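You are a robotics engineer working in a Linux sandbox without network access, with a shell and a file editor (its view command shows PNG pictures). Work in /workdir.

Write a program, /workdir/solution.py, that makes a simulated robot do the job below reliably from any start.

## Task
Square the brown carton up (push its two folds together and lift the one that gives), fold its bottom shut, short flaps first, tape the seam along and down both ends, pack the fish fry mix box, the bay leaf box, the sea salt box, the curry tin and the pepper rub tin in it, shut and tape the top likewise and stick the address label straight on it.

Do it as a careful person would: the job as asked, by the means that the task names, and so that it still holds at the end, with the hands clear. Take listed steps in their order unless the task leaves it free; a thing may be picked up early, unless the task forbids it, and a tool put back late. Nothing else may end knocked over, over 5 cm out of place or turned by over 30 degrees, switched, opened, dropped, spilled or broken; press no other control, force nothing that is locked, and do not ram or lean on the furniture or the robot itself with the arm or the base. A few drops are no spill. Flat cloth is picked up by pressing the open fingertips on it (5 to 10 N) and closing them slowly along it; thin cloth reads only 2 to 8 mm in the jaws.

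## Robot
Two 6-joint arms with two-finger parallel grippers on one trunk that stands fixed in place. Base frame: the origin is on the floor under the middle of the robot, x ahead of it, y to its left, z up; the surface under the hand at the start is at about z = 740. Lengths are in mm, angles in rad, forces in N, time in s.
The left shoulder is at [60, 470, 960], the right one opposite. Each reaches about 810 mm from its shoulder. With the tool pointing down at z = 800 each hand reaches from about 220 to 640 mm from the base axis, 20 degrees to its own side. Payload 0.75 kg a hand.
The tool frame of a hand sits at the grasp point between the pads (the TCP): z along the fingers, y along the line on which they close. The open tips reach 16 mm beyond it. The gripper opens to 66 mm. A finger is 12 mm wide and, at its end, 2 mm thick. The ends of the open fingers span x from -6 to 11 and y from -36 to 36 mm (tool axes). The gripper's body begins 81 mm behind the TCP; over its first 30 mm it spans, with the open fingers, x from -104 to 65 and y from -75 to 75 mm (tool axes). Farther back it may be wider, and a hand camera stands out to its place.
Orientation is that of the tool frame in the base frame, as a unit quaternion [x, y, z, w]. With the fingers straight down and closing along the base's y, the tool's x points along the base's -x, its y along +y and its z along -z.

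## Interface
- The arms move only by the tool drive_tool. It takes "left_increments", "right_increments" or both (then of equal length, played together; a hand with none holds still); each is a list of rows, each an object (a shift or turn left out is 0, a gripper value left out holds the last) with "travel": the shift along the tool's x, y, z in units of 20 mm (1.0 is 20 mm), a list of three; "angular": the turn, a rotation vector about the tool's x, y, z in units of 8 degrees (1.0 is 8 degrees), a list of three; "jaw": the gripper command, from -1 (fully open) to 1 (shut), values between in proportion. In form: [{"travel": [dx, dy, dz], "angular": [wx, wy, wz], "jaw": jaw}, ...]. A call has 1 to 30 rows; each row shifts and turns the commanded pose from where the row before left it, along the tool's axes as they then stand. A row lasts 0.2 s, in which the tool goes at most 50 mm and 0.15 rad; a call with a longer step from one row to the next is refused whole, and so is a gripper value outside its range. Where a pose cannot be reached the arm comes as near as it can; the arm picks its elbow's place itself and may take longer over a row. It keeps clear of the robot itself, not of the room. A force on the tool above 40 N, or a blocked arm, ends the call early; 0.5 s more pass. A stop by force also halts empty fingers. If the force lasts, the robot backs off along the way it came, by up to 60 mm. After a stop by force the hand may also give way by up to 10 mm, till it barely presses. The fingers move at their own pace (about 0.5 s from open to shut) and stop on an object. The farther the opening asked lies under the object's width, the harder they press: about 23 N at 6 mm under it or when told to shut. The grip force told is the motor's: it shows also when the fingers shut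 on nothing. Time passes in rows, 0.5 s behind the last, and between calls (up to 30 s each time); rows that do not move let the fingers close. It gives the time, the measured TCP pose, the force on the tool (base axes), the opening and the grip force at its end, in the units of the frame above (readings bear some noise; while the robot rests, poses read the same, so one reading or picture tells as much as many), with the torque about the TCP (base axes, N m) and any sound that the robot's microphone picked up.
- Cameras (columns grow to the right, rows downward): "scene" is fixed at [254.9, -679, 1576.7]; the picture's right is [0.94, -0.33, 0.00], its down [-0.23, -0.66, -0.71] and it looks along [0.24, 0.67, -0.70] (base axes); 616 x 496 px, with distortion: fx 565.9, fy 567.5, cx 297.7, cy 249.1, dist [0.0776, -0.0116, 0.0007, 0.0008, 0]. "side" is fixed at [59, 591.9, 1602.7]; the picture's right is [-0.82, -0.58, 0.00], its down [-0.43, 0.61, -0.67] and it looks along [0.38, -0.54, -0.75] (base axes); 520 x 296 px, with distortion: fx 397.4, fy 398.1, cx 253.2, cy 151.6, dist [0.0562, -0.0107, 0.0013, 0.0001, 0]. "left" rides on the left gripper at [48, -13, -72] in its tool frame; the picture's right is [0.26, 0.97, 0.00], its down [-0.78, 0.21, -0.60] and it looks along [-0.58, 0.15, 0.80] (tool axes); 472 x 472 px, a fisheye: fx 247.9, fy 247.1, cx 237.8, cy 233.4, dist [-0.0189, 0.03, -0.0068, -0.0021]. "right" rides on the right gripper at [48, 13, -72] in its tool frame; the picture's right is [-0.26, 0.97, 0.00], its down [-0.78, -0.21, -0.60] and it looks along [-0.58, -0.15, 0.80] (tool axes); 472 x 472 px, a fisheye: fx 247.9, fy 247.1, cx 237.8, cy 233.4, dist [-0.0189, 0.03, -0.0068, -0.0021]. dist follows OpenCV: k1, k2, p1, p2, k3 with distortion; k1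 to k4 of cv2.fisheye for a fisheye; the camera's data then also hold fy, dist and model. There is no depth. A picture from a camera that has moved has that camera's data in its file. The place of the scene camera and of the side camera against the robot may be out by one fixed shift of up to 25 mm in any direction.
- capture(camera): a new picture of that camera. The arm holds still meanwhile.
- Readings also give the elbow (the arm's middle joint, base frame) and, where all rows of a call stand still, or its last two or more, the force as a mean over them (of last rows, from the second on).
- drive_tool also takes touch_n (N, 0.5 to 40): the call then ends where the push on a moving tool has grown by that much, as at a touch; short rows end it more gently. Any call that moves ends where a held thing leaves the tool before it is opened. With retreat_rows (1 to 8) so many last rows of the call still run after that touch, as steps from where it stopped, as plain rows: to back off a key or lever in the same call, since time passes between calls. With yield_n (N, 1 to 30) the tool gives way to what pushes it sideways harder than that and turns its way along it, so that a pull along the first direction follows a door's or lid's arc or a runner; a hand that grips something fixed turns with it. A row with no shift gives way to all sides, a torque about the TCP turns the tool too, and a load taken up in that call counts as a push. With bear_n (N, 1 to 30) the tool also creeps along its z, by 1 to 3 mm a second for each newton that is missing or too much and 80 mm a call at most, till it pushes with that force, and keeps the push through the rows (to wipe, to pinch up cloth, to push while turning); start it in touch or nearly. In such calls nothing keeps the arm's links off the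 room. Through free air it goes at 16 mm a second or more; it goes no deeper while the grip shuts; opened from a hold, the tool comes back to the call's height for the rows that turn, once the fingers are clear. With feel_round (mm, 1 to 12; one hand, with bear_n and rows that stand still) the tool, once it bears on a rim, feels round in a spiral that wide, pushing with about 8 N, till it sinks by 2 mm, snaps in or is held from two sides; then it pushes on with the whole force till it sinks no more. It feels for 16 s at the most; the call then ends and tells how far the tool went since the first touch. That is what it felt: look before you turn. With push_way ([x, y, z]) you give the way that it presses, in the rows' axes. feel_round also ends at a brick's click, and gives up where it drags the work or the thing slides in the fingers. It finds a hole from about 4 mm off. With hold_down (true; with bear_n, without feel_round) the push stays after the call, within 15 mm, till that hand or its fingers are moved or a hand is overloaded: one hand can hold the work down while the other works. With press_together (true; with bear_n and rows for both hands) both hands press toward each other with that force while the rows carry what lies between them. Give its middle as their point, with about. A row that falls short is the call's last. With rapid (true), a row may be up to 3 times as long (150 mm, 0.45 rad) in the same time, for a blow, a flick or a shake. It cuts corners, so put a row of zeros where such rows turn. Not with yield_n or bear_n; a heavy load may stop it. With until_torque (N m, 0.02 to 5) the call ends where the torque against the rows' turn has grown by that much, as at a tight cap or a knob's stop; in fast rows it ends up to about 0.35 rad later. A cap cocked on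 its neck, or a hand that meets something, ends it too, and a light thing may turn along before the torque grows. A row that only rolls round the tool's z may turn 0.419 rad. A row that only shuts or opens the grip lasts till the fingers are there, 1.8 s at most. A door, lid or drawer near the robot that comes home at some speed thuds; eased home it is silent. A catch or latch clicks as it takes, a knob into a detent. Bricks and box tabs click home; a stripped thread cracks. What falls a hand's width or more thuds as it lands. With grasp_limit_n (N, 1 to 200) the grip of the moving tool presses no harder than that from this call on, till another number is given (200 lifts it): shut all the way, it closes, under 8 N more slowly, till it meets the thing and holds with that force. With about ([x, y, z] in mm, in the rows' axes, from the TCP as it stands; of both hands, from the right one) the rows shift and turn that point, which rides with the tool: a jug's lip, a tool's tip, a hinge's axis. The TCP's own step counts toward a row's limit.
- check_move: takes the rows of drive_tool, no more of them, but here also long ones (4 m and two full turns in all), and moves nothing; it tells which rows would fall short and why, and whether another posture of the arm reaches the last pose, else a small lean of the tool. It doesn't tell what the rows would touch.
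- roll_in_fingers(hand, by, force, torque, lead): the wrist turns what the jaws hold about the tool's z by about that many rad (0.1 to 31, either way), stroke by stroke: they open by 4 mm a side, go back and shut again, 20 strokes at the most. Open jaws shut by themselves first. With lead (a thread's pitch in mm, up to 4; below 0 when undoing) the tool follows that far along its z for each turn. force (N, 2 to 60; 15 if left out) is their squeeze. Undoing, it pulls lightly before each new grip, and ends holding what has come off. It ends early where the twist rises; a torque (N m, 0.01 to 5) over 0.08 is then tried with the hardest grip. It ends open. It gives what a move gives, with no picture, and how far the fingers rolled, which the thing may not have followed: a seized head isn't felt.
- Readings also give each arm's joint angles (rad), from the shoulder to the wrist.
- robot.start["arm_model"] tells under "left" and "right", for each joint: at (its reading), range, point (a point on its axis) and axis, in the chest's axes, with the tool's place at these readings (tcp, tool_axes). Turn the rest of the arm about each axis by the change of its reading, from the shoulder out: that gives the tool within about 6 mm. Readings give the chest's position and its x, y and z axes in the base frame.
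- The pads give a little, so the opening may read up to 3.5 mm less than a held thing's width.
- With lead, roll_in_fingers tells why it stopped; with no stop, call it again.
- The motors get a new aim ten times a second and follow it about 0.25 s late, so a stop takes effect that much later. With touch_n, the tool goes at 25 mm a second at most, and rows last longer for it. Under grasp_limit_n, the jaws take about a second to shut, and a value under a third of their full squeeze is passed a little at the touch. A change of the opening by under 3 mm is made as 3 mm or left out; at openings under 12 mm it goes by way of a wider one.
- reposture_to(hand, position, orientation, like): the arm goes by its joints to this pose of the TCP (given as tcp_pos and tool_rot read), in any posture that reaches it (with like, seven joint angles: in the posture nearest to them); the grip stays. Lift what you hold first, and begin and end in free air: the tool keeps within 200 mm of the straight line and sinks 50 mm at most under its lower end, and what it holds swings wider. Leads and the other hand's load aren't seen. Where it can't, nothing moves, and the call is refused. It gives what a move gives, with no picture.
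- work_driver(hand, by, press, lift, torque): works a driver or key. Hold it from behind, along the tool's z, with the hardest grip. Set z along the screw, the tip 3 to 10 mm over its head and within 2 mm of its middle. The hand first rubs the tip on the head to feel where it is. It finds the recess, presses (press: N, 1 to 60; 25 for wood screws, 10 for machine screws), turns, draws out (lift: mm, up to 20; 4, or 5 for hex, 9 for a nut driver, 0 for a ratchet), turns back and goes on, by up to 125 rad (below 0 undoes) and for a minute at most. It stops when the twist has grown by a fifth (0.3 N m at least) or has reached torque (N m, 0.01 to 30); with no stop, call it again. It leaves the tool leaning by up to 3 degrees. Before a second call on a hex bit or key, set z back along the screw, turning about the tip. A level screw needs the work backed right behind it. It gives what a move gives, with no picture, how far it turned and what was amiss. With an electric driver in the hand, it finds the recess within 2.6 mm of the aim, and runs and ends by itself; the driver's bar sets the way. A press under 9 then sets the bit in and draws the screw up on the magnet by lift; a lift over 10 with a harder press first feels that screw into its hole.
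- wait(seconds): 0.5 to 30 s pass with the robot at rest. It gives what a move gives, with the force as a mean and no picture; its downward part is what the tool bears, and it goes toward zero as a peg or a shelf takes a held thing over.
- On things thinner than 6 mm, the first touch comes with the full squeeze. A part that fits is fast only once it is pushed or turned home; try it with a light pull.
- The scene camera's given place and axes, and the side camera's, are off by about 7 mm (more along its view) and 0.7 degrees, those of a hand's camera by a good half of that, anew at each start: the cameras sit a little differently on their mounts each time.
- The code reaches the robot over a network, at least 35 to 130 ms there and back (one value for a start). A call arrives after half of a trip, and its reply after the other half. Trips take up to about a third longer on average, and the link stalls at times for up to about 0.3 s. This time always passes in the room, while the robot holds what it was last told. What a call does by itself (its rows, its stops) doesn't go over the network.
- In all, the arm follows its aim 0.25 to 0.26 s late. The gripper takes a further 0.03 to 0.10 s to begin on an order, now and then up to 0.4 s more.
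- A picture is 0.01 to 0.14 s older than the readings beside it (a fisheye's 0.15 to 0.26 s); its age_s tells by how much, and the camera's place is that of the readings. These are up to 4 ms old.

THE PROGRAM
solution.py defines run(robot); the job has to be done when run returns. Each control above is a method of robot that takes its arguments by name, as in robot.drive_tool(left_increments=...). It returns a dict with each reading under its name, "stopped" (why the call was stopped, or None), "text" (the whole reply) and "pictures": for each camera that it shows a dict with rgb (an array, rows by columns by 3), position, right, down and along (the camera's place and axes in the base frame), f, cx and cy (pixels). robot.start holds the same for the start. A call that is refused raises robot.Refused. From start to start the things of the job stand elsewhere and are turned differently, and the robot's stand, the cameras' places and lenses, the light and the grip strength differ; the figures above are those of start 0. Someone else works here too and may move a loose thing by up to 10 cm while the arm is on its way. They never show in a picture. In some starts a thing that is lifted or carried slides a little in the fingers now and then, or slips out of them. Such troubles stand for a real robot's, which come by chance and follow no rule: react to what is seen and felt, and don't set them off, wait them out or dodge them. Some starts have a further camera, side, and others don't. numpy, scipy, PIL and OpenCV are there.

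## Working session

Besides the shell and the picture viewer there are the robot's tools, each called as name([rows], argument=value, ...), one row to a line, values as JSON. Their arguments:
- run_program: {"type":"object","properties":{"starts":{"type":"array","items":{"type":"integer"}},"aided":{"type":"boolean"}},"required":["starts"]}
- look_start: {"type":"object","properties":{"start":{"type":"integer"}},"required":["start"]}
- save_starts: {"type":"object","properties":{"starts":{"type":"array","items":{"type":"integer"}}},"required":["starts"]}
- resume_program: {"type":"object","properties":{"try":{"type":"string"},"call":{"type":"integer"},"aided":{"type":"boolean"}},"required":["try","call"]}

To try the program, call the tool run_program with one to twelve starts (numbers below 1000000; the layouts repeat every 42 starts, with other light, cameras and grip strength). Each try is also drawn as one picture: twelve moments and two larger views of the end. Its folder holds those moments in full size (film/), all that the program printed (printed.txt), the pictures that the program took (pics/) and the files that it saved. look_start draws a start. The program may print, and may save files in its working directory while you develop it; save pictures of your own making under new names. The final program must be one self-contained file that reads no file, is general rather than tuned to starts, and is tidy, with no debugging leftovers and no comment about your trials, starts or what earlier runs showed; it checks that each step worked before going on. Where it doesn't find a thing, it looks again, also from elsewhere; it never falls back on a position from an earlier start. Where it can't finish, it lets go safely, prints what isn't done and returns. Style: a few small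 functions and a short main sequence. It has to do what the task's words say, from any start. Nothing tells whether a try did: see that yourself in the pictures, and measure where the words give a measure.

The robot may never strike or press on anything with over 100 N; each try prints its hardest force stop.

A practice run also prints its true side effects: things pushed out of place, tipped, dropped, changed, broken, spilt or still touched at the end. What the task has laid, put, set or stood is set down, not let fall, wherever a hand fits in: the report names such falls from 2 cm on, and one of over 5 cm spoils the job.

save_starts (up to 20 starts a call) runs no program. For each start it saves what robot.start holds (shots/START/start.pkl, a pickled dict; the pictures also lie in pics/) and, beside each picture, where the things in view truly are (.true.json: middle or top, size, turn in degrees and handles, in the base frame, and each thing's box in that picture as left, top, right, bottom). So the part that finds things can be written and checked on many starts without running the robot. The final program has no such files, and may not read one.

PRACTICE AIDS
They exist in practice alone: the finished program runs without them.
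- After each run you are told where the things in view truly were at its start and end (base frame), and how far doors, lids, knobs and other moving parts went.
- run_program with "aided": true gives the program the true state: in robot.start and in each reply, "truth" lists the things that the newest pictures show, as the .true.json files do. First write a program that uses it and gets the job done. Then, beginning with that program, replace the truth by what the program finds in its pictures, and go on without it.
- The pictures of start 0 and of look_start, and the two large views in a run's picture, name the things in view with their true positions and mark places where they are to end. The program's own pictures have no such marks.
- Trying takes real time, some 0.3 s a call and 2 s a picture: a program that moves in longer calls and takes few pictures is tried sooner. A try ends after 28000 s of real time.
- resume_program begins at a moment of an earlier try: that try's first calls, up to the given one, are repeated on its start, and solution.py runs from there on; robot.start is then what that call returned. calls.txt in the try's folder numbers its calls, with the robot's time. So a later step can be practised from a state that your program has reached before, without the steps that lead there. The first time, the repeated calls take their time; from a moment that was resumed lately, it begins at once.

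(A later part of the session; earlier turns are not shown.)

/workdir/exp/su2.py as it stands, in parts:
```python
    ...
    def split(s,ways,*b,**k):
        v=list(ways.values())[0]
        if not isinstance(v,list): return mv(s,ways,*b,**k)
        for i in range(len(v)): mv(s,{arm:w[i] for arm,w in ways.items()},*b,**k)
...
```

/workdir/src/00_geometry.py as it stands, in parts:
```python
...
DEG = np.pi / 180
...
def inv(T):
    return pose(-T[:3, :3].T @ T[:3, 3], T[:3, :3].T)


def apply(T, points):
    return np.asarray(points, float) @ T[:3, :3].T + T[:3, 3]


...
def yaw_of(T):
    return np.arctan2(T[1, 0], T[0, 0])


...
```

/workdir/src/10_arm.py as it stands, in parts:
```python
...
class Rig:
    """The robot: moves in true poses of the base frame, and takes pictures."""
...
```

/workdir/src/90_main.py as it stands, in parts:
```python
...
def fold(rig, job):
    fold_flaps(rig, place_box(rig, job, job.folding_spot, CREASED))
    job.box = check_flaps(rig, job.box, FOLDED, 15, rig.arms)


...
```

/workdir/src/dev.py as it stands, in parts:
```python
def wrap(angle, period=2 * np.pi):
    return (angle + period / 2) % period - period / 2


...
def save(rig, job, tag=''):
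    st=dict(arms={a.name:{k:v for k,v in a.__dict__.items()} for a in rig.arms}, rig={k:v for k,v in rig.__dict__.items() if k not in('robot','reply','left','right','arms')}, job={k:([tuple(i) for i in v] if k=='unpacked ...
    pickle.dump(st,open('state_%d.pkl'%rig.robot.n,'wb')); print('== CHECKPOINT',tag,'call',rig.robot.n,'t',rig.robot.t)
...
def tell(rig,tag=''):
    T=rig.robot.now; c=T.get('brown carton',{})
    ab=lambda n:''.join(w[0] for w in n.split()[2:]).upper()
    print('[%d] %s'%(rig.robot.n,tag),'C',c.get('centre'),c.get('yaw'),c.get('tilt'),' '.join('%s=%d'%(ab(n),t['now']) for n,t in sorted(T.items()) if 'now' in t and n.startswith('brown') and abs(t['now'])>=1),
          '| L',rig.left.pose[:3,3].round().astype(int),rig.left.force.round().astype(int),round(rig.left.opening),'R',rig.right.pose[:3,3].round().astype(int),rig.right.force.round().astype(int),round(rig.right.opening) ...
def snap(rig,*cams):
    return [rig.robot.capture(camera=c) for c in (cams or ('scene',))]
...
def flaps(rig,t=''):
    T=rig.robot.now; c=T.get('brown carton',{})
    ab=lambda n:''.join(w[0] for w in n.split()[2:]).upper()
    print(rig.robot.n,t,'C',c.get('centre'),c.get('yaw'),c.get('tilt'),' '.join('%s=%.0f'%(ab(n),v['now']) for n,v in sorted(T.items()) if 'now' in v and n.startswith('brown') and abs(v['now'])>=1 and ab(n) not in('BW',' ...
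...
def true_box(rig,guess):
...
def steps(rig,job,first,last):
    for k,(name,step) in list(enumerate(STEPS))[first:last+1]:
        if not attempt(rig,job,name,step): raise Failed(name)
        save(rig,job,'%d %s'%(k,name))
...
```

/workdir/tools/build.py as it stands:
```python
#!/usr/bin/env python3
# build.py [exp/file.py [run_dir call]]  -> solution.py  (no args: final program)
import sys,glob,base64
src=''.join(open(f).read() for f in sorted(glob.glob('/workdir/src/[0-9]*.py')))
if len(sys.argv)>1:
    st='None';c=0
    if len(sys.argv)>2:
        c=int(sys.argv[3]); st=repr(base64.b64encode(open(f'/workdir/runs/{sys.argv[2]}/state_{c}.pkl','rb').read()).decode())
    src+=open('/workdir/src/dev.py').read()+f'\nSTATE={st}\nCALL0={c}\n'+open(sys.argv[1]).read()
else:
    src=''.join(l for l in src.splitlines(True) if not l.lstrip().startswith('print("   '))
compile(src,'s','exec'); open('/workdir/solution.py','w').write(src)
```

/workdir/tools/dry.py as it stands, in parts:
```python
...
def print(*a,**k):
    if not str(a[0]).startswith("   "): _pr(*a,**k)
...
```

```bash
cd /workdir && cat > tools/caps.py <<'E'
import glob,sys,numpy as np,cv2
from PIL import Image
d='/workdir/runs/'+sys.argv[1]+'/'; a,b=int(sys.argv[2]),int(sys.argv[3]); S=int(sys.argv[4]) if len(sys.argv)>4 else 260
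calls=[l.split() for l in open(d+'calls.txt')]
caps=[int(c[0]) for c in calls if c[-1]=='capture']
P=[f for f in sorted(glob.glob(d+'pics/*.png'),key=lambda f:int(f.split('/')[-1].split('_')[0])) if '/000_' not in f]
ims=[]
for n,f in zip(caps,P):
    if a<=n<=b:
        im=cv2.resize(np.array(Image.open(f).convert('RGB')),(S,S),interpolation=cv2.INTER_AREA); cv2.putText(im,'%d %s'%(n,f.split('_')[-1][0]),(4,16),0,0.55,(255,255,0),2); ims.append(im)
ims=ims[:24]; C=min(len(ims),1500//S)
while len(ims)%C: ims.append(0*ims[0])
Image.fromarray(np.vstack([np.hstack(ims[k:k+C]) for k in range(0,len(ims),C)])).save('/workdir/v/a.png')
t=[float(c[1]) for c in calls]
print(' '.join('%s%s:%.1f'%(c[0],c[-1][0],t[k]-t[k-1]) for k,c in enumerate(calls) if a<=int(c[0])<=b))
E
python3 tools/caps.py 121_start378 108 140 300; ls runs/121_start378/film
```

```text
108d:6.2 109d:1.3 110c:0.1 111c:0.1 112d:4.9 113d:1.2 114d:5.4 115w:1.1 116c:0.1 117c:0.2 118d:2.3 119w:1.1 120c:0.1 121c:0.1 122d:7.2 123d:1.2 124c:0.1 125c:0.2 126d:3.2 127d:3.0 128d:3.4 129d:2.2 130d:2.9 131d:2.2 132d:1.7 133d:2.2 134d:1.2 135d:3.2 136d:6.9 137w:1.1 138c:0.1 139c:0.1 140d:2.8
00_0s.png
01_26s.png
02_51s.png
03_73s.png
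04_98s.png
05_117s.png
06_141s.png
07_171s.png
08_204s.png
09_227s.png
10_268s.png
11_299s.png
```

View /workdir/v/a.png

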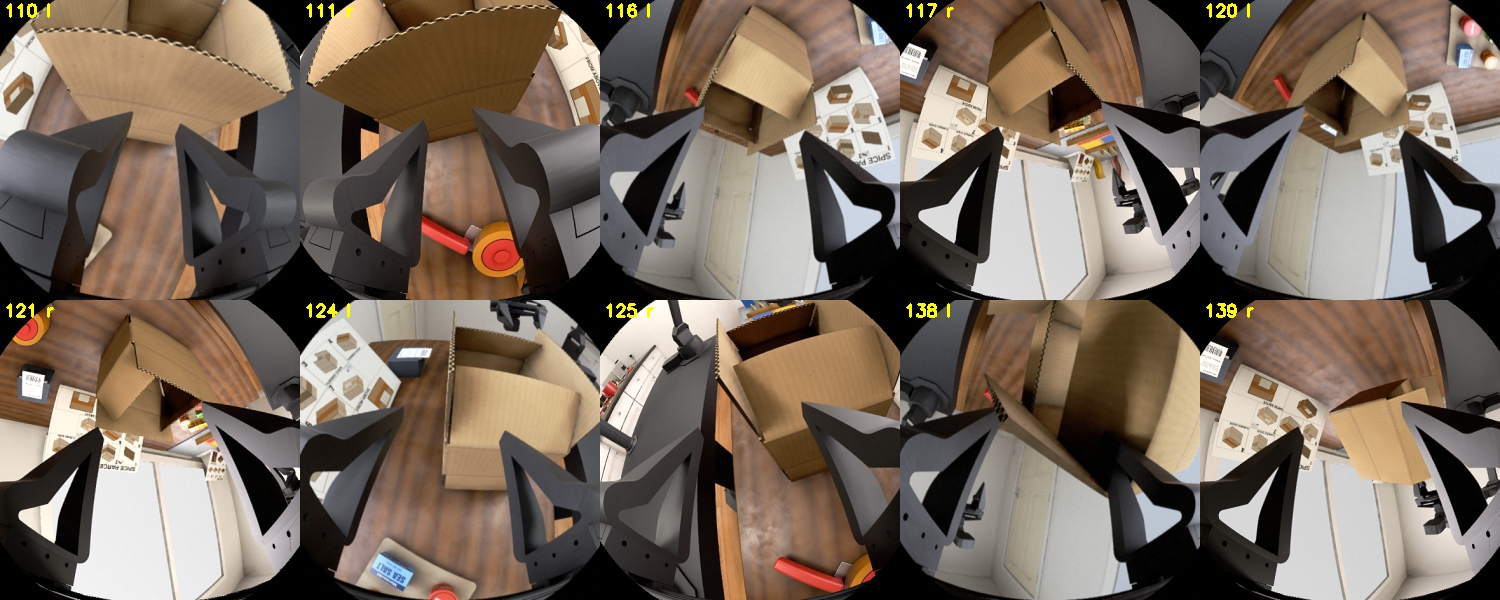

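View /workdir/runs/121_start378/film.png

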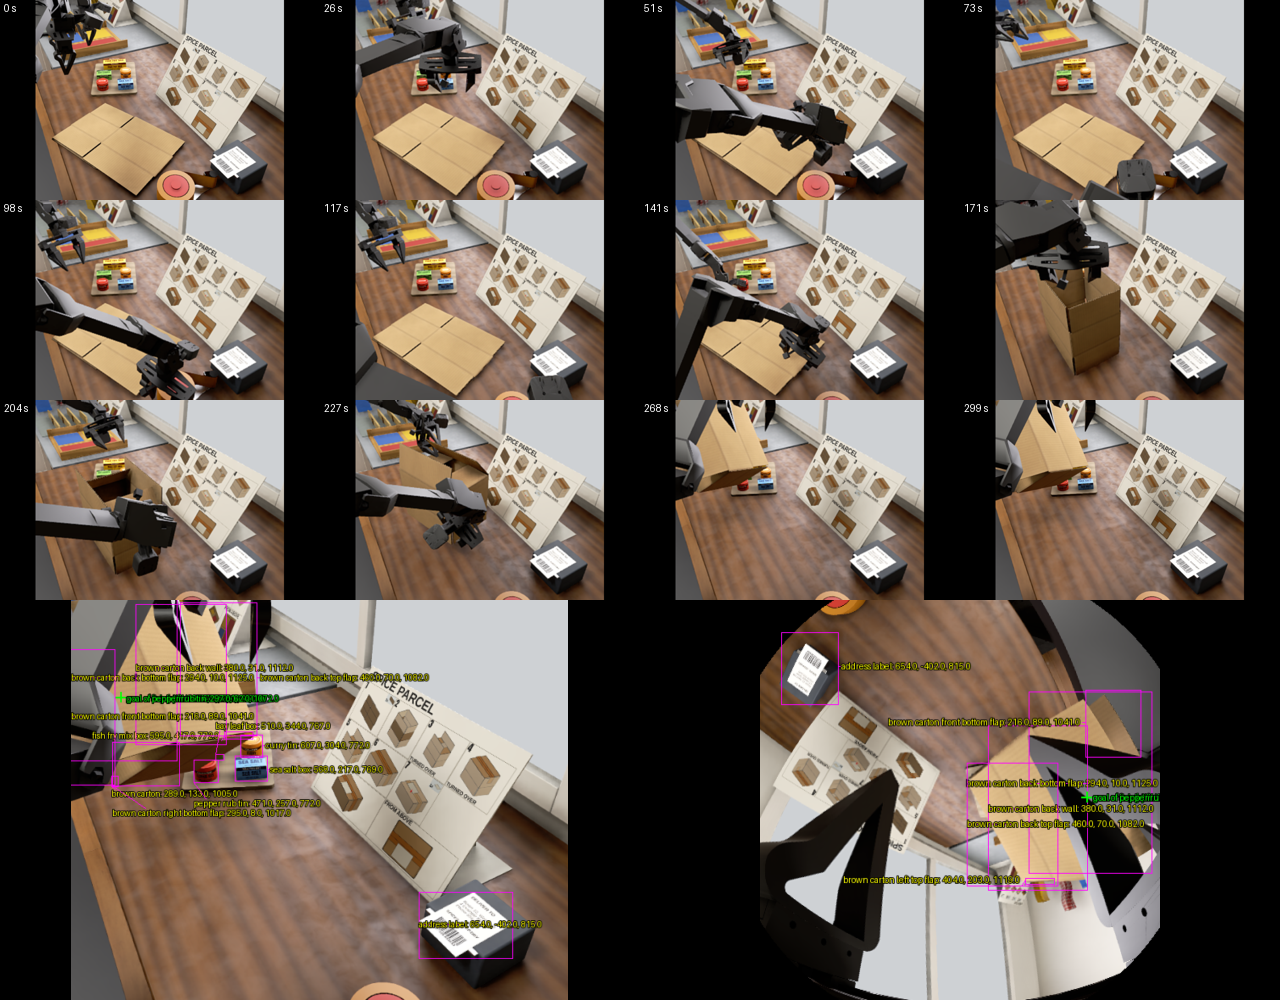

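```bash
cd /workdir && python3 - <<'E'
s=open('src/dev.py').read()
s=s.replace("rig.left.force.round().astype(int),","").replace("rig.right.force.round().astype(int),","")
open('src/dev.py','w').write(s)
E
cat > exp/fold2.py <<'E'
BOX=[None]
def tips(rig):
    B=true_box(rig,BOX[0]); o=[]
    for a in rig.arms:
        T=inv(B)@a.pose; s=np.array([a.side,-a.side,1]); G=inv(BOX[0])@a.goal
        o.append('%s in%s out%s lag%s o%.0f F%s'%(a.name[0],(apply(T,(4,1+a.opening/2,16))*s).round().astype(int),(apply(T,(4,-1-a.opening/2,16))*s).round().astype(int),(((inv(BOX[0])@a.pose)-G)[:3,3]*s).round().astype(int),a.opening,np.round(rig.reply[a.name+'_contact_force']).astype(int)))
    print('      box',np.r_[(inv(BOX[0])@B)[:2,3],wrap(yaw_of(B)-yaw_of(BOX[0]))/DEG].round().astype(int),' '.join(o))
_mv=Rig.move
def mv(s,*a,**k):
    try: return _mv(s,*a,**k)
    finally:
        if BOX[0] is not None: flaps(s); tips(s); snap(s,'left','right')
_ff=fold_flaps
def fold_flaps(rig,box):
    BOX[0]=box; Rig.move=mv
    try: _ff(rig,box)
    finally: BOX[0]=None; Rig.move=_mv
def experiment(rig,job):
    steps(rig,job,0,2); fold(rig,job)
E
python3 tools/build.py exp/fold2.py
```

```text
(no output)
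```

run_program(starts=[378,355,255,380], aided=true)

```text
start 378: the program ran to its end; ended at 234 s after 152 calls; force stops 0; side effects: parcel gun was pushed out of place; picture: runs/122_start378/film.png
truly, at the start (base frame, mm): brown carton middle [369.0, -12.0, 742.0], turned -65.0 degrees; fish fry mix box middle [595.0, 417.0, 772.0], turned -20.0 degrees; brown carton inside top [329.0, -30.0, 828.0], turned -65.0 degrees; bay leaf box middle [510.0, 344.0, 767.0], turned -20.0 degrees; sea salt box middle [568.0, 217.0, 769.0], turned -20.0 degrees; curry tin middle [607.0, 304.0, 772.0], turned -23.0 degrees; pepper rub tin middle [471.0, 257.0, 772.0], turned -23.0 degrees; address label middle [654.0, -402.0, 815.0], turned -87.0 degrees; seasoning board middle [558.0, 330.0, 746.0], turned -23.0 degrees; brown carton left bottom flap middle [273.0, -17.0, 749.0], turned to 0.0 degrees (shut 90.0, open 0.0); brown carton left top flap middle [437.0, 57.0, 749.0], turned to 0.0 degrees (shut 90.0, open 0.0); brown carton front bottom flap middle [284.0, -51.0, 742.0], turned to 0.0 degrees (shut 90.0, open 0.0); brown carton left wall middle [355.0, 20.0, 749.0], turned to 2.0 degrees (shut 90.0, open 0.0); brown carton front top flap middle [455.0, 27.0, 742.0], turned to 0.0 degrees (shut 90.0, open 0.0); brown carton back bottom flap middle [354.0, -205.0, 752.0], turned to 0.0 degrees (shut 90.0, open 0.0); brown carton back wall middle [440.0, -167.0, 752.0], turned to 178.0 degrees (shut 90.0, open 0.0)
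truly, at the end (base frame, mm): brown carton middle [342.0, -107.0, 876.0], turned -83.0 degrees; fish fry mix box middle [595.0, 417.0, 772.0], turned -20.0 degrees; brown carton inside top [428.0, -96.0, 921.0], turned -83.0 degrees; bay leaf box middle [510.0, 344.0, 767.0], turned -20.0 degrees; sea salt box middle [568.0, 217.0, 769.0], turned -20.0 degrees; curry tin middle [607.0, 304.0, 772.0], turned -23.0 degrees; pepper rub tin middle [471.0, 257.0, 772.0], turned -23.0 degrees; address label middle [654.0, -402.0, 815.0], turned -87.0 degrees; brown carton left bottom flap middle [418.0, -18.0, 925.0], turned to 87.4 degrees (shut 90.0, open 0.0); brown carton right bottom flap middle [438.0, -174.0, 925.0], turned to 87.2 degrees (shut 90.0, open 0.0); brown carton front bottom flap middle [374.0, -103.0, 955.0], turned to 50.1 degrees (shut 90.0, open 0.0); brown carton left wall middle [413.0, 25.0, 876.0], turned to 89.8 degrees (shut 90.0, open 0.0); brown carton back bottom flap middle [483.0, -90.0, 957.0], turned to 46.9 degrees (shut 90.0, open 0.0); brown carton right wall middle [443.0, -217.0, 876.0], turned to 89.8 degrees (shut 90.0, open 0.0); brown carton back wall middle [514.0, -86.0, 876.0], turned to 90.2 degrees (shut 90.0, open 0.0); brown carton left top flap middle [413.0, 25.0, 787.0], turned to -0.8 degrees (shut 90.0, open 0.0)
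truly, parts that move: brown carton left bottom flap turns from 90 (shut) to 0 (open) degrees: 0 at the start, 0 to 90 on the way, 87.4 at the end; brown carton left top flap turns from 90 (shut) to 0 (open) degrees: 0 at the start, -0.9 to 0 on the way, -0.8 at the end; brown carton front bottom flap turns from 90 (shut) to 0 (open) degrees: 0 at the start, 0 to 90.3 on the way, 50.1 at the end; brown carton left wall turns from 90 (shut) to 0 (open) degrees: 2 at the start, 2 to 135 on the way, 89.8 at the end; brown carton front top flap turns from 90 (shut) to 0 (open) degrees: 0 at the start, 0 to 0 on the way, 0 at the end; brown carton back bottom flap turns from 90 (shut) to 0 (open) degrees: 0 at the start, 0 to 90.3 on the way, 46.9 at the end; brown carton back wall turns from 90 (shut) to 0 (open) degrees: 178 at the start, 45 to 178 on the way, 90.2 at the end; brown carton right bottom flap turns from 90 (shut) to 0 (open) degrees: -0 at the start, -0 to 90 on the way, 87.2 at the end

start 355: the program ran to its end; ended at 231 s after 153 calls; force stops 0; side effects: parcel gun was pushed out of place; picture: runs/122_start355/film.png
truly, at the start (base frame, mm): brown carton middle [343.0, 149.0, 742.0], turned -67.0 degrees; fish fry mix box middle [622.0, 418.0, 772.0], turned -88.0 degrees; brown carton inside top [302.0, 131.0, 828.0], turned -67.0 degrees; bay leaf box middle [523.0, 469.0, 767.0], turned -88.0 degrees; sea salt box middle [426.0, 368.0, 769.0], turned -88.0 degrees; curry tin middle [521.0, 364.0, 772.0], turned -91.0 degrees; pepper rub tin middle [428.0, 473.0, 772.0], turned -91.0 degrees; address label middle [651.0, -309.0, 815.0], turned -94.0 degrees; brown carton back bottom flap middle [324.0, -44.0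, 752.0], turned to 0.0 degrees (shut 90.0, open 0.0); brown carton back wall middle [411.0, -7.0, 752.0], turned to 178.0 degrees (shut 90.0, open 0.0); brown carton back top flap middle [497.0, 30.0, 752.0], turned to 0.0 degrees (shut 90.0, open 0.0); brown carton front bottom flap middle [257.0, 112.0, 742.0], turned to 0.0 degrees (shut 90.0, open 0.0); brown carton left bottom flap middle [247.0, 146.0, 749.0], turned to 0.0 degrees (shut 90.0, open 0.0); brown carton left wall middle [330.0, 181.0, 749.0], turned to 2.0 degrees (shut 90.0, open 0.0); brown carton front top flap middle [430.0, 186.0, 742.0], turned to 0.0 degrees (shut 90.0, open 0.0); brown carton left top flap middle [412.0, 217.0, 749.0], turned to 0.0 degrees (shut 90.0, open 0.0)
truly, at the end (base frame, mm): brown carton middle [334.0, -112.0, 876.0], turned -84.0 degrees; fish fry mix box middle [622.0, 418.0, 772.0], turned -88.0 degrees; brown carton inside top [421.0, -103.0, 921.0], turned -84.0 degrees; bay leaf box middle [523.0, 469.0, 767.0], turned -88.0 degrees; sea salt box middle [426.0, 368.0, 769.0], turned -88.0 degrees; curry tin middle [521.0, 364.0, 772.0], turned -91.0 degrees; pepper rub tin middle [428.0, 473.0, 772.0], turned -91.0 degrees; address label middle [651.0, -309.0, 815.0], turned -94.0 degrees; brown carton left bottom flap middle [414.0, -22.0, 924.0], turned to 88.6 degrees (shut 90.0, open 0.0); brown carton right bottom flap middle [427.0, -179.0, 924.0], turned to 88.8 degrees (shut 90.0, open 0.0); brown carton front bottom flap middle [368.0, -108.0, 954.0], turned to 52.2 degrees (shut 90.0, open 0.0); brown carton left wall middle [408.0, 21.0, 876.0], turned to 91.7 degrees (shut 90.0, open 0.0); brown carton back bottom flap middle [476.0, -92.0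, 957.0], turned to 46.2 degrees (shut 90.0, open 0.0); brown carton right wall middle [433.0, -222.0, 876.0], turned to 91.7 degrees (shut 90.0, open 0.0); brown carton back wall middle [507.0, -89.0, 876.0], turned to 88.3 degrees (shut 90.0, open 0.0); brown carton left top flap middle [408.0, 21.0, 787.0], turned to -0.8 degrees (shut 90.0, open 0.0)
truly, parts that move: brown carton back bottom flap turns from 90 (shut) to 0 (open) degrees: 0 at the start, 0 to 90.3 on the way, 46.2 at the end; brown carton back wall turns from 90 (shut) to 0 (open) degrees: 178 at the start, 45 to 178 on the way, 88.3 at the end; brown carton back top flap turns from 90 (shut) to 0 (open) degrees: 0 at the start, 0 to 0.7 on the way, 0.7 at the end; brown carton front bottom flap turns from 90 (shut) to 0 (open) degrees: 0 at the start, 0 to 90.3 on the way, 52.2 at the end; brown carton left bottom flap turns from 90 (shut) to 0 (open) degrees: 0 at the start, 0 to 90 on the way, 88.6 at the end; brown carton left wall turns from 90 (shut) to 0 (open) degrees: 2 at the start, 2 to 135 on the way, 91.7 at the end; brown carton front top flap turns from 90 (shut) to 0 (open) degrees: 0 at the start, 0 to 5.5 on the way, 1.2 at the end; brown carton left top flap turns from 90 (shut) to 0 (open) degrees: 0 at the start, -0.9 to 0 on the way, -0.8 at the end

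start 255: the program ran to its end; ended at 222 s after 149 calls; force stops 0; side effects: parcel gun was pushed out of place; picture: runs/122_start255/film.png
truly, at the start (base frame, mm): brown carton middle [299.0, -49.0, 742.0], turned -77.0 degrees; fish fry mix box middle [338.0, 365.0, 772.0], turned 6.0 degrees; brown carton inside top [255.0, -58.0, 828.0], turned -77.0 degrees; bay leaf box middle [292.0, 263.0, 767.0], turned 6.0 degrees; sea salt box middle [400.0, 173.0, 769.0], turned 6.0 degrees; curry tin middle [397.0, 268.0, 772.0], turned 3.0 degrees; pepper rub tin middle [295.0, 168.0, 772.0], turned 3.0 degrees; address label middle [640.0, -507.0, 815.0], turned -81.0 degrees; brown carton back wall middle [336.0, -214.0, 752.0], turned to 178.0 degrees (shut 90.0, open 0.0); brown carton back top flap middle [427.0, -194.0, 752.0], turned to 0.0 degrees (shut 90.0, open 0.0); brown carton left wall middle [291.0, -14.0, 749.0], turned to 2.0 degrees (shut 90.0, open 0.0); brown carton front top flap middle [390.0, -28.0, 742.0], turned to 0.0 degrees (shut 90.0, open 0.0); brown carton left top flap middle [379.0, 5.0, 749.0], turned to 0.0 degrees (shut 90.0, open 0.0); brown carton back bottom flap middle [244.0, -235.0, 752.0], turned to 0.0 degrees (shut 90.0, open 0.0); brown carton front bottom flap middle [207.0, -69.0, 742.0], turned to 0.0 degrees (shut 90.0, open 0.0); brown carton left bottom flap middle [203.0, -34.0, 749.0], turned to 0.0 degrees (shut 90.0, open 0.0)
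truly, at the end (base frame, mm): brown carton middle [298.0, -116.0, 876.0], turned -81.0 degrees; fish fry mix box middle [338.0, 365.0, 772.0], turned 6.0 degrees; brown carton inside top [383.0, -102.0, 921.0], turned -81.0 degrees; bay leaf box middle [292.0, 263.0, 767.0], turned 6.0 degrees; sea salt box middle [400.0, 173.0, 769.0], turned 6.0 degrees; curry tin middle [397.0, 268.0, 772.0], turned 3.0 degrees; pepper rub tin middle [295.0, 168.0, 772.0], turned 3.0 degrees; address label middle [640.0, -507.0, 815.0], turned -81.0 degrees; brown carton left bottom flap middle [371.0, -25.0, 925.0], turned to 87.3 degrees (shut 90.0, open 0.0); brown carton right bottom flap middle [395.0, -180.0, 925.0], turned to 87.2 degrees (shut 90.0, open 0.0); brown carton front bottom flap middle [330.0, -111.0, 955.0], turned to 49.5 degrees (shut 90.0, open 0.0); brown carton left wall middle [365.0, 18.0, 876.0], turned to 89.9 degrees (shut 90.0, open 0.0); brown carton back bottom flap middle [438.0, -94.0, 957.0], turned to 46.7 degrees (shut 90.0, open 0.0); brown carton right wall middle [402.0, -223.0, 876.0], turned to 89.9 degrees (shut 90.0, open 0.0); brown carton back wall middle [469.0, -89.0, 876.0], turned to 90.1 degrees (shut 90.0, open 0.0); brown carton left top flap middle [364.0, 19.0, 787.0], turned to -0.7 degrees (shut 90.0, open 0.0)
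truly, parts that move: brown carton back wall turns from 90 (shut) to 0 (open) degrees: 178 at the start, 45 to 178 on the way, 90.1 at the end; brown carton back top flap turns from 90 (shut) to 0 (open) degrees: 0 at the start, -0.2 to 0.3 on the way, -0 at the end; brown carton left wall turns from 90 (shut) to 0 (open) degrees: 2 at the start, 2 to 135 on the way, 89.9 at the end; brown carton front top flap turns from 90 (shut) to 0 (open) degrees: 0 at the start, 0 to 1.5 on the way, 1.1 at the end; brown carton left top flap turns from 90 (shut) to 0 (open) degrees: 0 at the start, -0.7 to 0 on the way, -0.7 at the end; brown carton back bottom flap turns from 90 (shut) to 0 (open) degrees: 0 at the start, 0 to 90.3 on the way, 46.7 at the end; brown carton front bottom flap turns from 90 (shut) to 0 (open) degrees: 0 at the start, 0 to 90.3 on the way, 49.5 at the end; brown carton left bottom flap turns from 90 (shut) to 0 (open) degrees: 0 at the start, 0 to 90 on the way, 87.3 at the end

start 380: the program ran to its end; ended at 225 s after 151 calls; force stops 0; side effects: parcel gun was pushed out of place; picture: runs/122_start380/film.png
truly, at the start (base frame, mm): brown carton middle [353.0, -15.0, 742.0], turned -93.0 degrees; fish fry mix box middle [380.0, 366.0, 772.0], turned 103.0 degrees; brown carton inside top [308.0, -12.0, 828.0], turned -93.0 degrees; bay leaf box middle [487.0, 334.0, 767.0], turned 103.0 degrees; sea salt box middle [563.0, 451.0, 769.0], turned 103.0 degrees; curry tin middle [469.0, 437.0, 772.0], turned 100.0 degrees; pepper rub tin middle [581.0, 348.0, 772.0], turned 100.0 degrees; address label middle [698.0, -396.0, 815.0], turned -73.0 degrees; brown carton left bottom flap middle [265.0, 26.0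, 749.0], turned to 0.0 degrees (shut 90.0, open 0.0); brown carton front bottom flap middle [259.0, -9.0, 742.0], turned to 0.0 degrees (shut 90.0, open 0.0); brown carton left wall middle [355.0, 20.0, 749.0], turned to 2.0 degrees (shut 90.0, open 0.0); brown carton back bottom flap middle [249.0, -179.0, 752.0], turned to 0.0 degrees (shut 90.0, open 0.0); brown carton left top flap middle [445.0, 15.0, 749.0], turned to 0.0 degrees (shut 90.0, open 0.0); brown carton back wall middle [343.0, -184.0, 752.0], turned to 178.0 degrees (shut 90.0, open 0.0); brown carton front top flap middle [447.0, -20.0, 742.0], turned to 0.0 degrees (shut 90.0, open 0.0); seasoning board middle [473.0, 382.0, 746.0], turned 100.0 degrees
truly, at the end (base frame, mm): brown carton middle [331.0, -116.0, 876.0], turned -81.0 degrees; fish fry mix box middle [380.0, 366.0, 772.0], turned 103.0 degrees; brown carton inside top [417.0, -103.0, 921.0], turned -81.0 degrees; bay leaf box middle [487.0, 334.0, 767.0], turned 103.0 degrees; sea salt box middle [563.0, 451.0, 769.0], turned 103.0 degrees; curry tin middle [469.0, 437.0, 772.0], turned 100.0 degrees; pepper rub tin middle [581.0, 348.0, 772.0], turned 100.0 degrees; address label middle [698.0, -396.0, 815.0], turned -73.0 degrees; brown carton left bottom flap middle [404.0, -25.0, 925.0], turned to 87.2 degrees (shut 90.0, open 0.0); brown carton front bottom flap middle [363.0, -111.0, 955.0], turned to 49.6 degrees (shut 90.0, open 0.0); brown carton right bottom flap middle [429.0, -181.0, 925.0], turned to 87.3 degrees (shut 90.0, open 0.0); brown carton left wall middle [398.0, 18.0, 876.0], turned to 89.9 degrees (shut 90.0, open 0.0); brown carton back bottom flap middle [471.0, -94.0, 956.0], turned to 47.3 degrees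 (shut 90.0, open 0.0); brown carton right wall middle [436.0, -223.0, 876.0], turned to 89.9 degrees (shut 90.0, open 0.0); brown carton back wall middle [502.0, -89.0, 876.0], turned to 90.1 degrees (shut 90.0, open 0.0); brown carton left top flap middle [398.0, 18.0, 787.0], turned to -0.9 degrees (shut 90.0, open 0.0)
truly, parts that move: brown carton left bottom flap turns from 90 (shut) to 0 (open) degrees: 0 at the start, 0 to 90 on the way, 87.2 at the end; brown carton front bottom flap turns from 90 (shut) to 0 (open) degrees: 0 at the start, 0 to 90.3 on the way, 49.6 at the end; brown carton left wall turns from 90 (shut) to 0 (open) degrees: 2 at the start, 2 to 135 on the way, 89.9 at the end; brown carton back bottom flap turns from 90 (shut) to 0 (open) degrees: 0 at the start, 0 to 90.3 on the way, 47.3 at the end; brown carton left top flap turns from 90 (shut) to 0 (open) degrees: 0 at the start, -1 to 0 on the way, -0.9 at the end; brown carton back wall turns from 90 (shut) to 0 (open) degrees: 178 at the start, 45 to 178 on the way, 90.1 at the end; brown carton front top flap turns from 90 (shut) to 0 (open) degrees: 0 at the start, 0 to 6.3 on the way, 1.3 at the end; brown carton back top flap turns from 90 (shut) to 0 (open) degrees: 0 at the start, 0 to 0.3 on the way, 0.1 at the end
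```

```bash
cd /workdir && cp final_121.py solution.py; for d in runs/122_*; do echo "#### $d"; sed -n '/CHECKPOINT 2/,$p' $d/out.txt | grep -v "rss\|min slack" | cut -c1-200; done
```

```text
#### runs/122_start255
== CHECKPOINT 2 folding the short bottom flaps call 108 t 172.6
112 box (370 -106 92)->(373 -105 92) q[0.56, 0.58, 0.61] err [ 1  2 -1] C [284.5, -109.1, 876.0] -87.0 90 LBF=40 LW=88 RBF=37
114  C [284.5, -109.1, 876.0] -87.0 90 LBF=40 LW=88 RBF=37
      box [-2  1  1] l in[151  49 112] out[144 116 123] lag[0 2 2] o66 F[-2  0  2] r in[149  46 117] out[143 113 127] lag[2 2 7] o66 F[ 1 -1  2]
   still the box 0.53 0.56 0
119  C [291.5, -109.1, 876.0] -87.0 90 LBF=89 LW=88 RBF=89
      box [-2 -5  1] l in[84 44 57] out[ 75 108  76] lag[-1 12 40] o66 F[-6 12 23] r in[79 42 56] out[ 68 106  75] lag[-1 -7 20] o66 F[-1 -3 15]
122  C [290.5, -109.1, 876.0] -87.0 90 FBF=32 LBF=89 LW=88 RBF=88
      box [-2 -5  1] l in[84 43 57] out[ 76 107  76] lag[-1 12 40] o66 F[-6 11 22] r in[83 37 53] out[ 57  57 111] lag[-2 -5 23] o65 F[-1 -3 17]
  [125] STOPPED stopped in row 11 (right hand): the held thing left the tool; the commanded
127  C [290.5, -118.1, 876.0] -87.0 90 FBF=61 LBF=89 LW=91 RBF=89
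      box [-7 -5  1] l in[86 44 57] out[ 78 107  78] lag[-4 12 41] o65 F[ 6 -2 20] r in[115  39  50] out[82 41 83] lag[-4  3  1] o44 F[-3  1  4]
130  C [298.5, -118.1, 876.0] -83.0 90 FBF=90 LBF=90 LW=88 RBF=90
      box [ -7 -12   4] l in[83 41 57] out[ 71 104  78] lag[-5 12 41] o65 F[ 4 -2 18] r in[142  35  17] out[90 45 54] lag[-8 -3 16] o62 F[ 0  1 18]
133  C [302.5, -118.1, 876.0] -83.0 90 BBF=40 FBF=90 LBF=90 LW=88 RBF=90
      box [ -7 -16   4] l in[86 25 55] out[ 59  42 113] lag[-8  5 45] o64 F[ 0  1 23] r in[142  36  17] out[90 45 53] lag[-8 -6 16] o62 F[ 2  3 14]
136  C [300.5, -118.1, 876.0] -83.0 90 BBF=66 FBF=90 LBF=90 LW=88 RBF=90
      box [ -6 -14   4] l in[136  30  49] out[100  30  83] lag[4 7 6] o48 F[-2  4  2] r in[143  36  17] out[91 45 53] lag[-8 -4 16] o62 F[-1  0 16]
139  C [301.5, -118.1, 876.0] -83.0 90 BBF=90 FBF=90 LBF=90 LW=88 RBF=90
      box [ -6 -15   4] l in[161  12  20] out[111  21  55] lag[-6 10 32] o60 F[-2  6 20] r in[143  36  17] out[91 45 53] lag[-8 -5 16] o62 F[ 0  2 16]
142  C [297.5, -120.1, 876.0] -81.0 90 BBF=47 FBF=50 LBF=87 LW=90 RBF=87
      box [ -2 -10   7] l in[187  51 148] out[150  54 198] lag[ -1  -2 -12] o60 F[ 1  0 -4] r in[181  76 153] out[145  78 204] lag[ 0  2 -7] o60 F[ 1  1 -4]
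149 box (373 -105 92)->(382 -106 98) q[0.64, 0.61, 0.64] err [-1  1 -1] C [297.5, -120.1, 876.0] -81.0 90 BBF=47 FBF=50 LBF=87 LW=90 RBF=87
   flaps (87, 87, 48, 48) 0.45
== CHECKPOINT end call 149 t 221.5
#### runs/122_start355
== CHECKPOINT 2 folding the short bottom flaps call 112 t 181.1
116 box (405 -104 93)->(409 -100 92) q[0.52, 0.49, 0.52] err [ 1  4 -1] C [321.6, -105.8, 876.0] -87.0 90 LBF=41 LW=89 RBF=37
118  C [321.6, -105.8, 876.0] -87.0 90 LBF=41 LW=89 RBF=37
      box [-4  1  1] l in[155  49 113] out[149 115 124] lag[2 4 3] o66 F[1 0 3] r in[147  44 115] out[141 111 126] lag[2 0 5] o66 F[2 0 2]
   still the box 0.47 0.48 1
123  C [328.6, -105.8, 876.0] -87.0 90 LBF=90 LW=89 RBF=89
      box [-4 -7  1] l in[91 45 57] out[ 82 109  77] lag[ 3 16 43] o65 F[-6 11 24] r in[78 42 54] out[ 68 105  73] lag[ 0 -8 20] o65 F[-4 -6 17]
126  C [328.6, -105.8, 876.0] -88.0 90 FBF=31 LBF=90 LW=89 RBF=88
      box [-4 -6  0] l in[91 44 57] out[ 83 108  77] lag[ 3 16 43] o66 F[-8 11 23] r in[81 35 52] out[ 55  54 110] lag[-2 -8 24] o64 F[-3 -3 16]
  [129] STOPPED stopped in row 12 (right hand): the held thing left the tool; the commanded
131  C [327.6, -112.8, 876.0] -88.0 90 FBF=58 LBF=89 LW=92 RBF=89
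      box [-8 -6  0] l in[92 45 58] out[ 85 108  78] lag[ 0 16 44] o65 F[ 6  0 19] r in[114  39  49] out[80 41 83] lag[-5  4  1] o46 F[-3  0  3]
134  C [328.6, -113.8, 876.0] -88.0 90 FBF=90 LBF=90 LW=92 RBF=90
      box [-9 -6  0] l in[92 44 58] out[ 85 107  78] lag[ 0 16 44] o65 F[ 4  0 19] r in[142  18  16] out[91 32 52] lag[-9 -3 17] o62 F[ 0  1 15]
137  C [331.6, -113.8, 876.0] -88.0 90 BBF=35 FBF=90 LBF=90 LW=92 RBF=90
      box [-9 -9  0] l in[93 30 54] out[ 68  50 112] lag[-4 11 47] o64 F[ 2  0 22] r in[142  18  16] out[91 31 52] lag[-8 -5 17] o62 F[ 0  2 13]
140  C [328.6, -113.8, 876.0] -88.0 90 BBF=63 FBF=90 LBF=90 LW=92 RBF=90
      box [-7 -6  0] l in[139  28  52] out[104  30  85] lag[4 7 8] o46 F[-5  6  2] r in[143  19  16] out[92 32 52] lag[-9 -3 17] o62 F[-2  1 15]
143  C [329.6, -113.8, 876.0] -88.0 90 BBF=90 FBF=90 LBF=90 LW=92 RBF=90
      box [-7 -7  0] l in[164   8  19] out[113  21  54] lag[-5  9 34] o61 F[-1  4 19] r in[142  19  16] out[92 32 52] lag[-9 -4 17] o62 F[-1  1 14]
146  C [326.6, -114.8, 876.0] -84.0 90 BBF=46 FBF=52 LBF=89 LW=92 RBF=89
      box [-4 -4  4] l in[191  47 146] out[154  52 196] lag[ -1  -3 -14] o60 F[ 0 -1 -5] r in[183  61 151] out[147  65 202] lag[ 0  2 -9] o60 F[ 1  2 -4]
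153 box (409 -100 92)->(412 -107 95) q[0.61, 0.59, 0.59] err [-1 -4  0] C [326.6, -114.8, 876.0] -84.0 90 BBF=46 FBF=52 LBF=89 LW=92 RBF=89
   flaps (87, 87, 48, 48) 0.54
== CHECKPOINT end call 153 t 230.4
#### runs/122_start378
== CHECKPOINT 2 folding the short bottom flaps call 113 t 183.7
117 box (416 -102 93)->(418 -100 93) q[0.58, 0.56, 0.56] err [ 1  1 -1] C [330.1, -102.8, 876.0] -87.0 90 LBF=39 LW=88 RBF=38
119  C [330.1, -102.8, 876.0] -87.0 90 LBF=39 LW=88 RBF=38
      box [-1  1  1] l in[151  46 115] out[145 113 127] lag[1 1 6] o66 F[1 0 3] r in[151  42 113] out[145 109 123] lag[1 0 3] o66 F[ 2 -1  4]
   still the box 0.49 0.49 4
124  C [337.1, -102.8, 876.0] -87.0 90 LBF=90 LW=88 RBF=89
      box [-1 -5  1] l in[87 42 56] out[ 78 106  75] lag[ 2 11 42] o65 F[-8 11 23] r in[81 39 56] out[ 71 103  74] lag[-2 -9 21] o65 F[-3 -4 18]
127  C [336.1, -102.8, 876.0] -87.0 90 FBF=34 LBF=89 LW=88 RBF=87
      box [-1 -5  0] l in[87 42 56] out[ 79 106  75] lag[ 2 11 42] o65 F[-7 10 22] r in[84 32 53] out[ 58  51 111] lag[-3 -9 25] o64 F[-2 -2 18]
130  C [338.1, -104.8, 876.0] -87.0 90 FBF=57 LBF=89 LW=89 RBF=87
      box [-2 -6  0] l in[87 43 56] out[ 80 106  75] lag[ 2 13 42] o64 F[-4  7 20] r in[117  42  50] out[83 44 85] lag[-8  7  2] o46 F[-3  0  2]
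133  C [342.1, -104.8, 876.0] -85.0 90 FBF=90 LBF=90 LW=88 RBF=90
      box [ -2 -11   2] l in[86 41 56] out[ 76 104  76] lag[ 1 14 42] o65 F[-4  6 19] r in[146  27  16] out[95 39 53] lag[-11  -3  17] o62 F[ 2  3 15]
136  C [346.1, -104.8, 876.0] -86.0 90 BBF=38 FBF=90 LBF=90 LW=88 RBF=90
      box [ -3 -14   1] l in[86 27 53] out[ 60  46 110] lag[-5 10 46] o63 F[ 2  1 22] r in[146  27  16] out[95 39 53] lag[-10  -6  17] o62 F[ 3  3 13]
139  C [342.1, -104.8, 876.0] -86.0 90 BBF=65 FBF=90 LBF=90 LW=89 RBF=90
      box [ -1 -10   2] l in[132  27  49] out[96 28 83] lag[4 6 6] o48 F[-6  8  2] r in[147  27  16] out[96 39 53] lag[-11  -3  18] o62 F[ 0  1 17]
142  C [343.1, -104.8, 876.0] -86.0 90 BBF=90 FBF=90 LBF=90 LW=89 RBF=90
      box [ -1 -11   2] l in[157   8  19] out[106  19  54] lag[-5  9 34] o60 F[ 0  2 21] r in[147  27  16] out[96 39 53] lag[-10  -3  17] o62 F[ 1  2 15]
145  C [340.1, -106.8, 876.0] -83.0 90 BBF=47 FBF=50 LBF=87 LW=90 RBF=87
      box [ 3 -8  4] l in[185  45 144] out[148  50 193] lag[  0  -2 -16] o60 F[ 0 -2 -4] r in[188  67 151] out[153  70 202] lag[ 0  3 -9] o60 F[ 0  1 -5]
152 box (418 -100 93)->(425 -96 97) q[0.68, 0.64, 0.61] err [-1  1  0] C [340.1, -106.8, 876.0] -83.0 90 BBF=47 FBF=50 LBF=87 LW=90 RBF=87
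   flaps (87, 87, 48, 48) 0.51
== CHECKPOINT end call 152 t 233.6
#### runs/122_start380
== CHECKPOINT 2 folding the short bottom flaps call 112 t 176.4
116 box (413 -102 95)->(413 -99 95) q[0.49, 0.47, 0.47] err [ 0  2 -1] C [326.4, -107.4, 876.0] -85.0 90 LBF=41 LW=89 RBF=38
118  C [326.4, -107.4, 876.0] -85.0 90 LBF=41 LW=89 RBF=38
      box [-2  0  1] l in[153  45 111] out[147 112 123] lag[1 2 2] o66 F[0 0 2] r in[149  43 114] out[143 110 124] lag[1 0 4] o65 F[ 1 -1  2]
   still the box 0.48 0.46 2
123  C [332.4, -106.4, 876.0] -85.0 90 LBF=90 LW=89 RBF=89
      box [-2 -6  1] l in[87 41 56] out[ 79 106  75] lag[ 2 12 41] o66 F[-12  13  25] r in[79 40 57] out[ 70 104  75] lag[-2 -9 21] o65 F[-2 -4 18]
126  C [331.4, -107.4, 876.0] -86.0 90 FBF=35 LBF=90 LW=89 RBF=87
      box [-3 -5  0] l in[88 41 56] out[ 80 106  75] lag[ 2 12 42] o66 F[-9 12 25] r in[82 32 55] out[ 57  52 112] lag[ -3 -10  25] o64 F[-1 -3 20]
129  C [333.4, -109.4, 876.0] -86.0 90 FBF=58 LBF=89 LW=90 RBF=88
      box [-4 -7 -1] l in[89 42 56] out[ 82 105  76] lag[ 1 14 42] o65 F[-5  7 23] r in[116  41  51] out[83 43 85] lag[-7  6  3] o46 F[-4 -1  4]
132  C [334.4, -109.4, 876.0] -86.0 90 FBF=90 LBF=90 LW=90 RBF=90
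      box [-4 -8  0] l in[89 42 56] out[ 81 106  75] lag[ 1 15 42] o65 F[-4  8 22] r in[144  22  18] out[93 35 54] lag[-11  -2  18] o61 F[-3  1 18]
135  C [340.4, -109.4, 876.0] -86.0 90 BBF=40 FBF=90 LBF=90 LW=90 RBF=90
      box [ -5 -14  -1] l in[88 26 53] out[ 63  45 111] lag[-5 11 46] o64 F[ 1  2 27] r in[144  22  17] out[93 35 54] lag[-10  -6  18] o62 F[ 1  3 14]
138  C [337.4, -109.4, 876.0] -86.0 90 BBF=70 FBF=90 LBF=90 LW=90 RBF=90
      box [ -4 -11  -1] l in[134  17  46] out[97 19 80] lag[0 3 3] o48 F[-8  7  2] r in[144  22  17] out[94 35 54] lag[-10  -4  18] o62 F[-1  0 17]
141  C [339.4, -109.4, 876.0] -86.0 90 BBF=90 FBF=90 LBF=90 LW=90 RBF=90
      box [ -5 -13  -1] l in[161   1  18] out[111  14  53] lag[-5 10 33] o61 F[-1  5 22] r in[144  22  17] out[94 35 54] lag[-10  -5  18] o62 F[ 0  3 16]
144  C [339.4, -109.4, 876.0] -81.0 90 BBF=47 FBF=50 LBF=87 LW=90 RBF=87
      box [  2 -12   5] l in[184  43 143] out[146  48 192] lag[ -2   0 -18] o60 F[ 0  0 -4] r in[186  73 151] out[151  76 203] lag[-1  3 -8] o60 F[-1  1 -5]
151 box (413 -99 95)->(427 -94 100) q[0.6, 0.63, 0.59] err [2 2 1] C [339.4, -109.4, 876.0] -81.0 90 BBF=47 FBF=50 LBF=87 LW=90 RBF=87
   flaps (87, 87, 48, 48) 0.36
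== CHECKPOINT end call 151 t 224.7
```

```bash
cd /workdir && cmp solution.py final_121.py && echo same && wc -l solution.py && ls && cat tools/ends.py && ls runs 2>/dev/null | tail -20
```

```text
same
1621 solution.py
exp
final_106.py
final_111.py
final_120.py
final_121.py
layouts.pkl
layouts2.pkl
pics
runs
shots
solution.py
src
src_10_arm_111.bak
src_30_cal_111.bak
src_40_square_106.bak
src_50_gun_111.bak
src_70_label_111.bak
src_90_main_111.bak
src_bak_097
start0
tools
v
# ends.py RUN : both end walls of the finished box, per start (left hand camera; last film frame)
import glob,sys,json,numpy as np,cv2
from PIL import Image
ims=[]
for d in sorted(glob.glob('/workdir/runs/'+sys.argv[1]+'_*')):
    if 'Not done' in open(d+'/printed.txt').read(): continue
    fs=sorted(glob.glob(d+'/pics/*.png')); L=[f for f in fs if 'left' in f][-1]
    a=np.array(Image.open(L).convert('RGB').crop((140,10,360,230)))
    b=np.array(Image.open(sorted(glob.glob(d+'/film/*.png'))[-1]).convert('RGB'))
    hsv=cv2.cvtColor(b,cv2.COLOR_RGB2HSV); m=cv2.blur((((hsv[...,0]>14)&(hsv[...,0]<26)&(hsv[...,1]>70)&(hsv[...,2]>150))*1.0),(61,61)); y,x=np.unravel_index(m.argmax(),m.shape)
    b=np.array(Image.fromarray(b).crop((x-80,y-65,x+80,y+95)).resize((220,220),Image.LANCZOS))
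    im=np.hstack([a,b]); im=(255*(im/255.)**0.7).astype(np.uint8); cv2.putText(im,d.split('start')[1],(2,16),0,0.6,(0,0,255),2); ims.append(im)
while len(ims)%3: ims.append(0*ims[0])
Image.fromarray(np.vstack([np.hstack(ims[k:k+3]) for k in range(0,len(ims),3)])).save('/workdir/v/ends.png')
120_start365
120_start369
120_start372
120_start376
121_start378
121_start379
121_start380
121_start382
121_start384
121_start387
121_start388
121_start391
121_start394
121_start400
121_start405
121_start409
122_start255
122_start355
122_start378
122_start380
```

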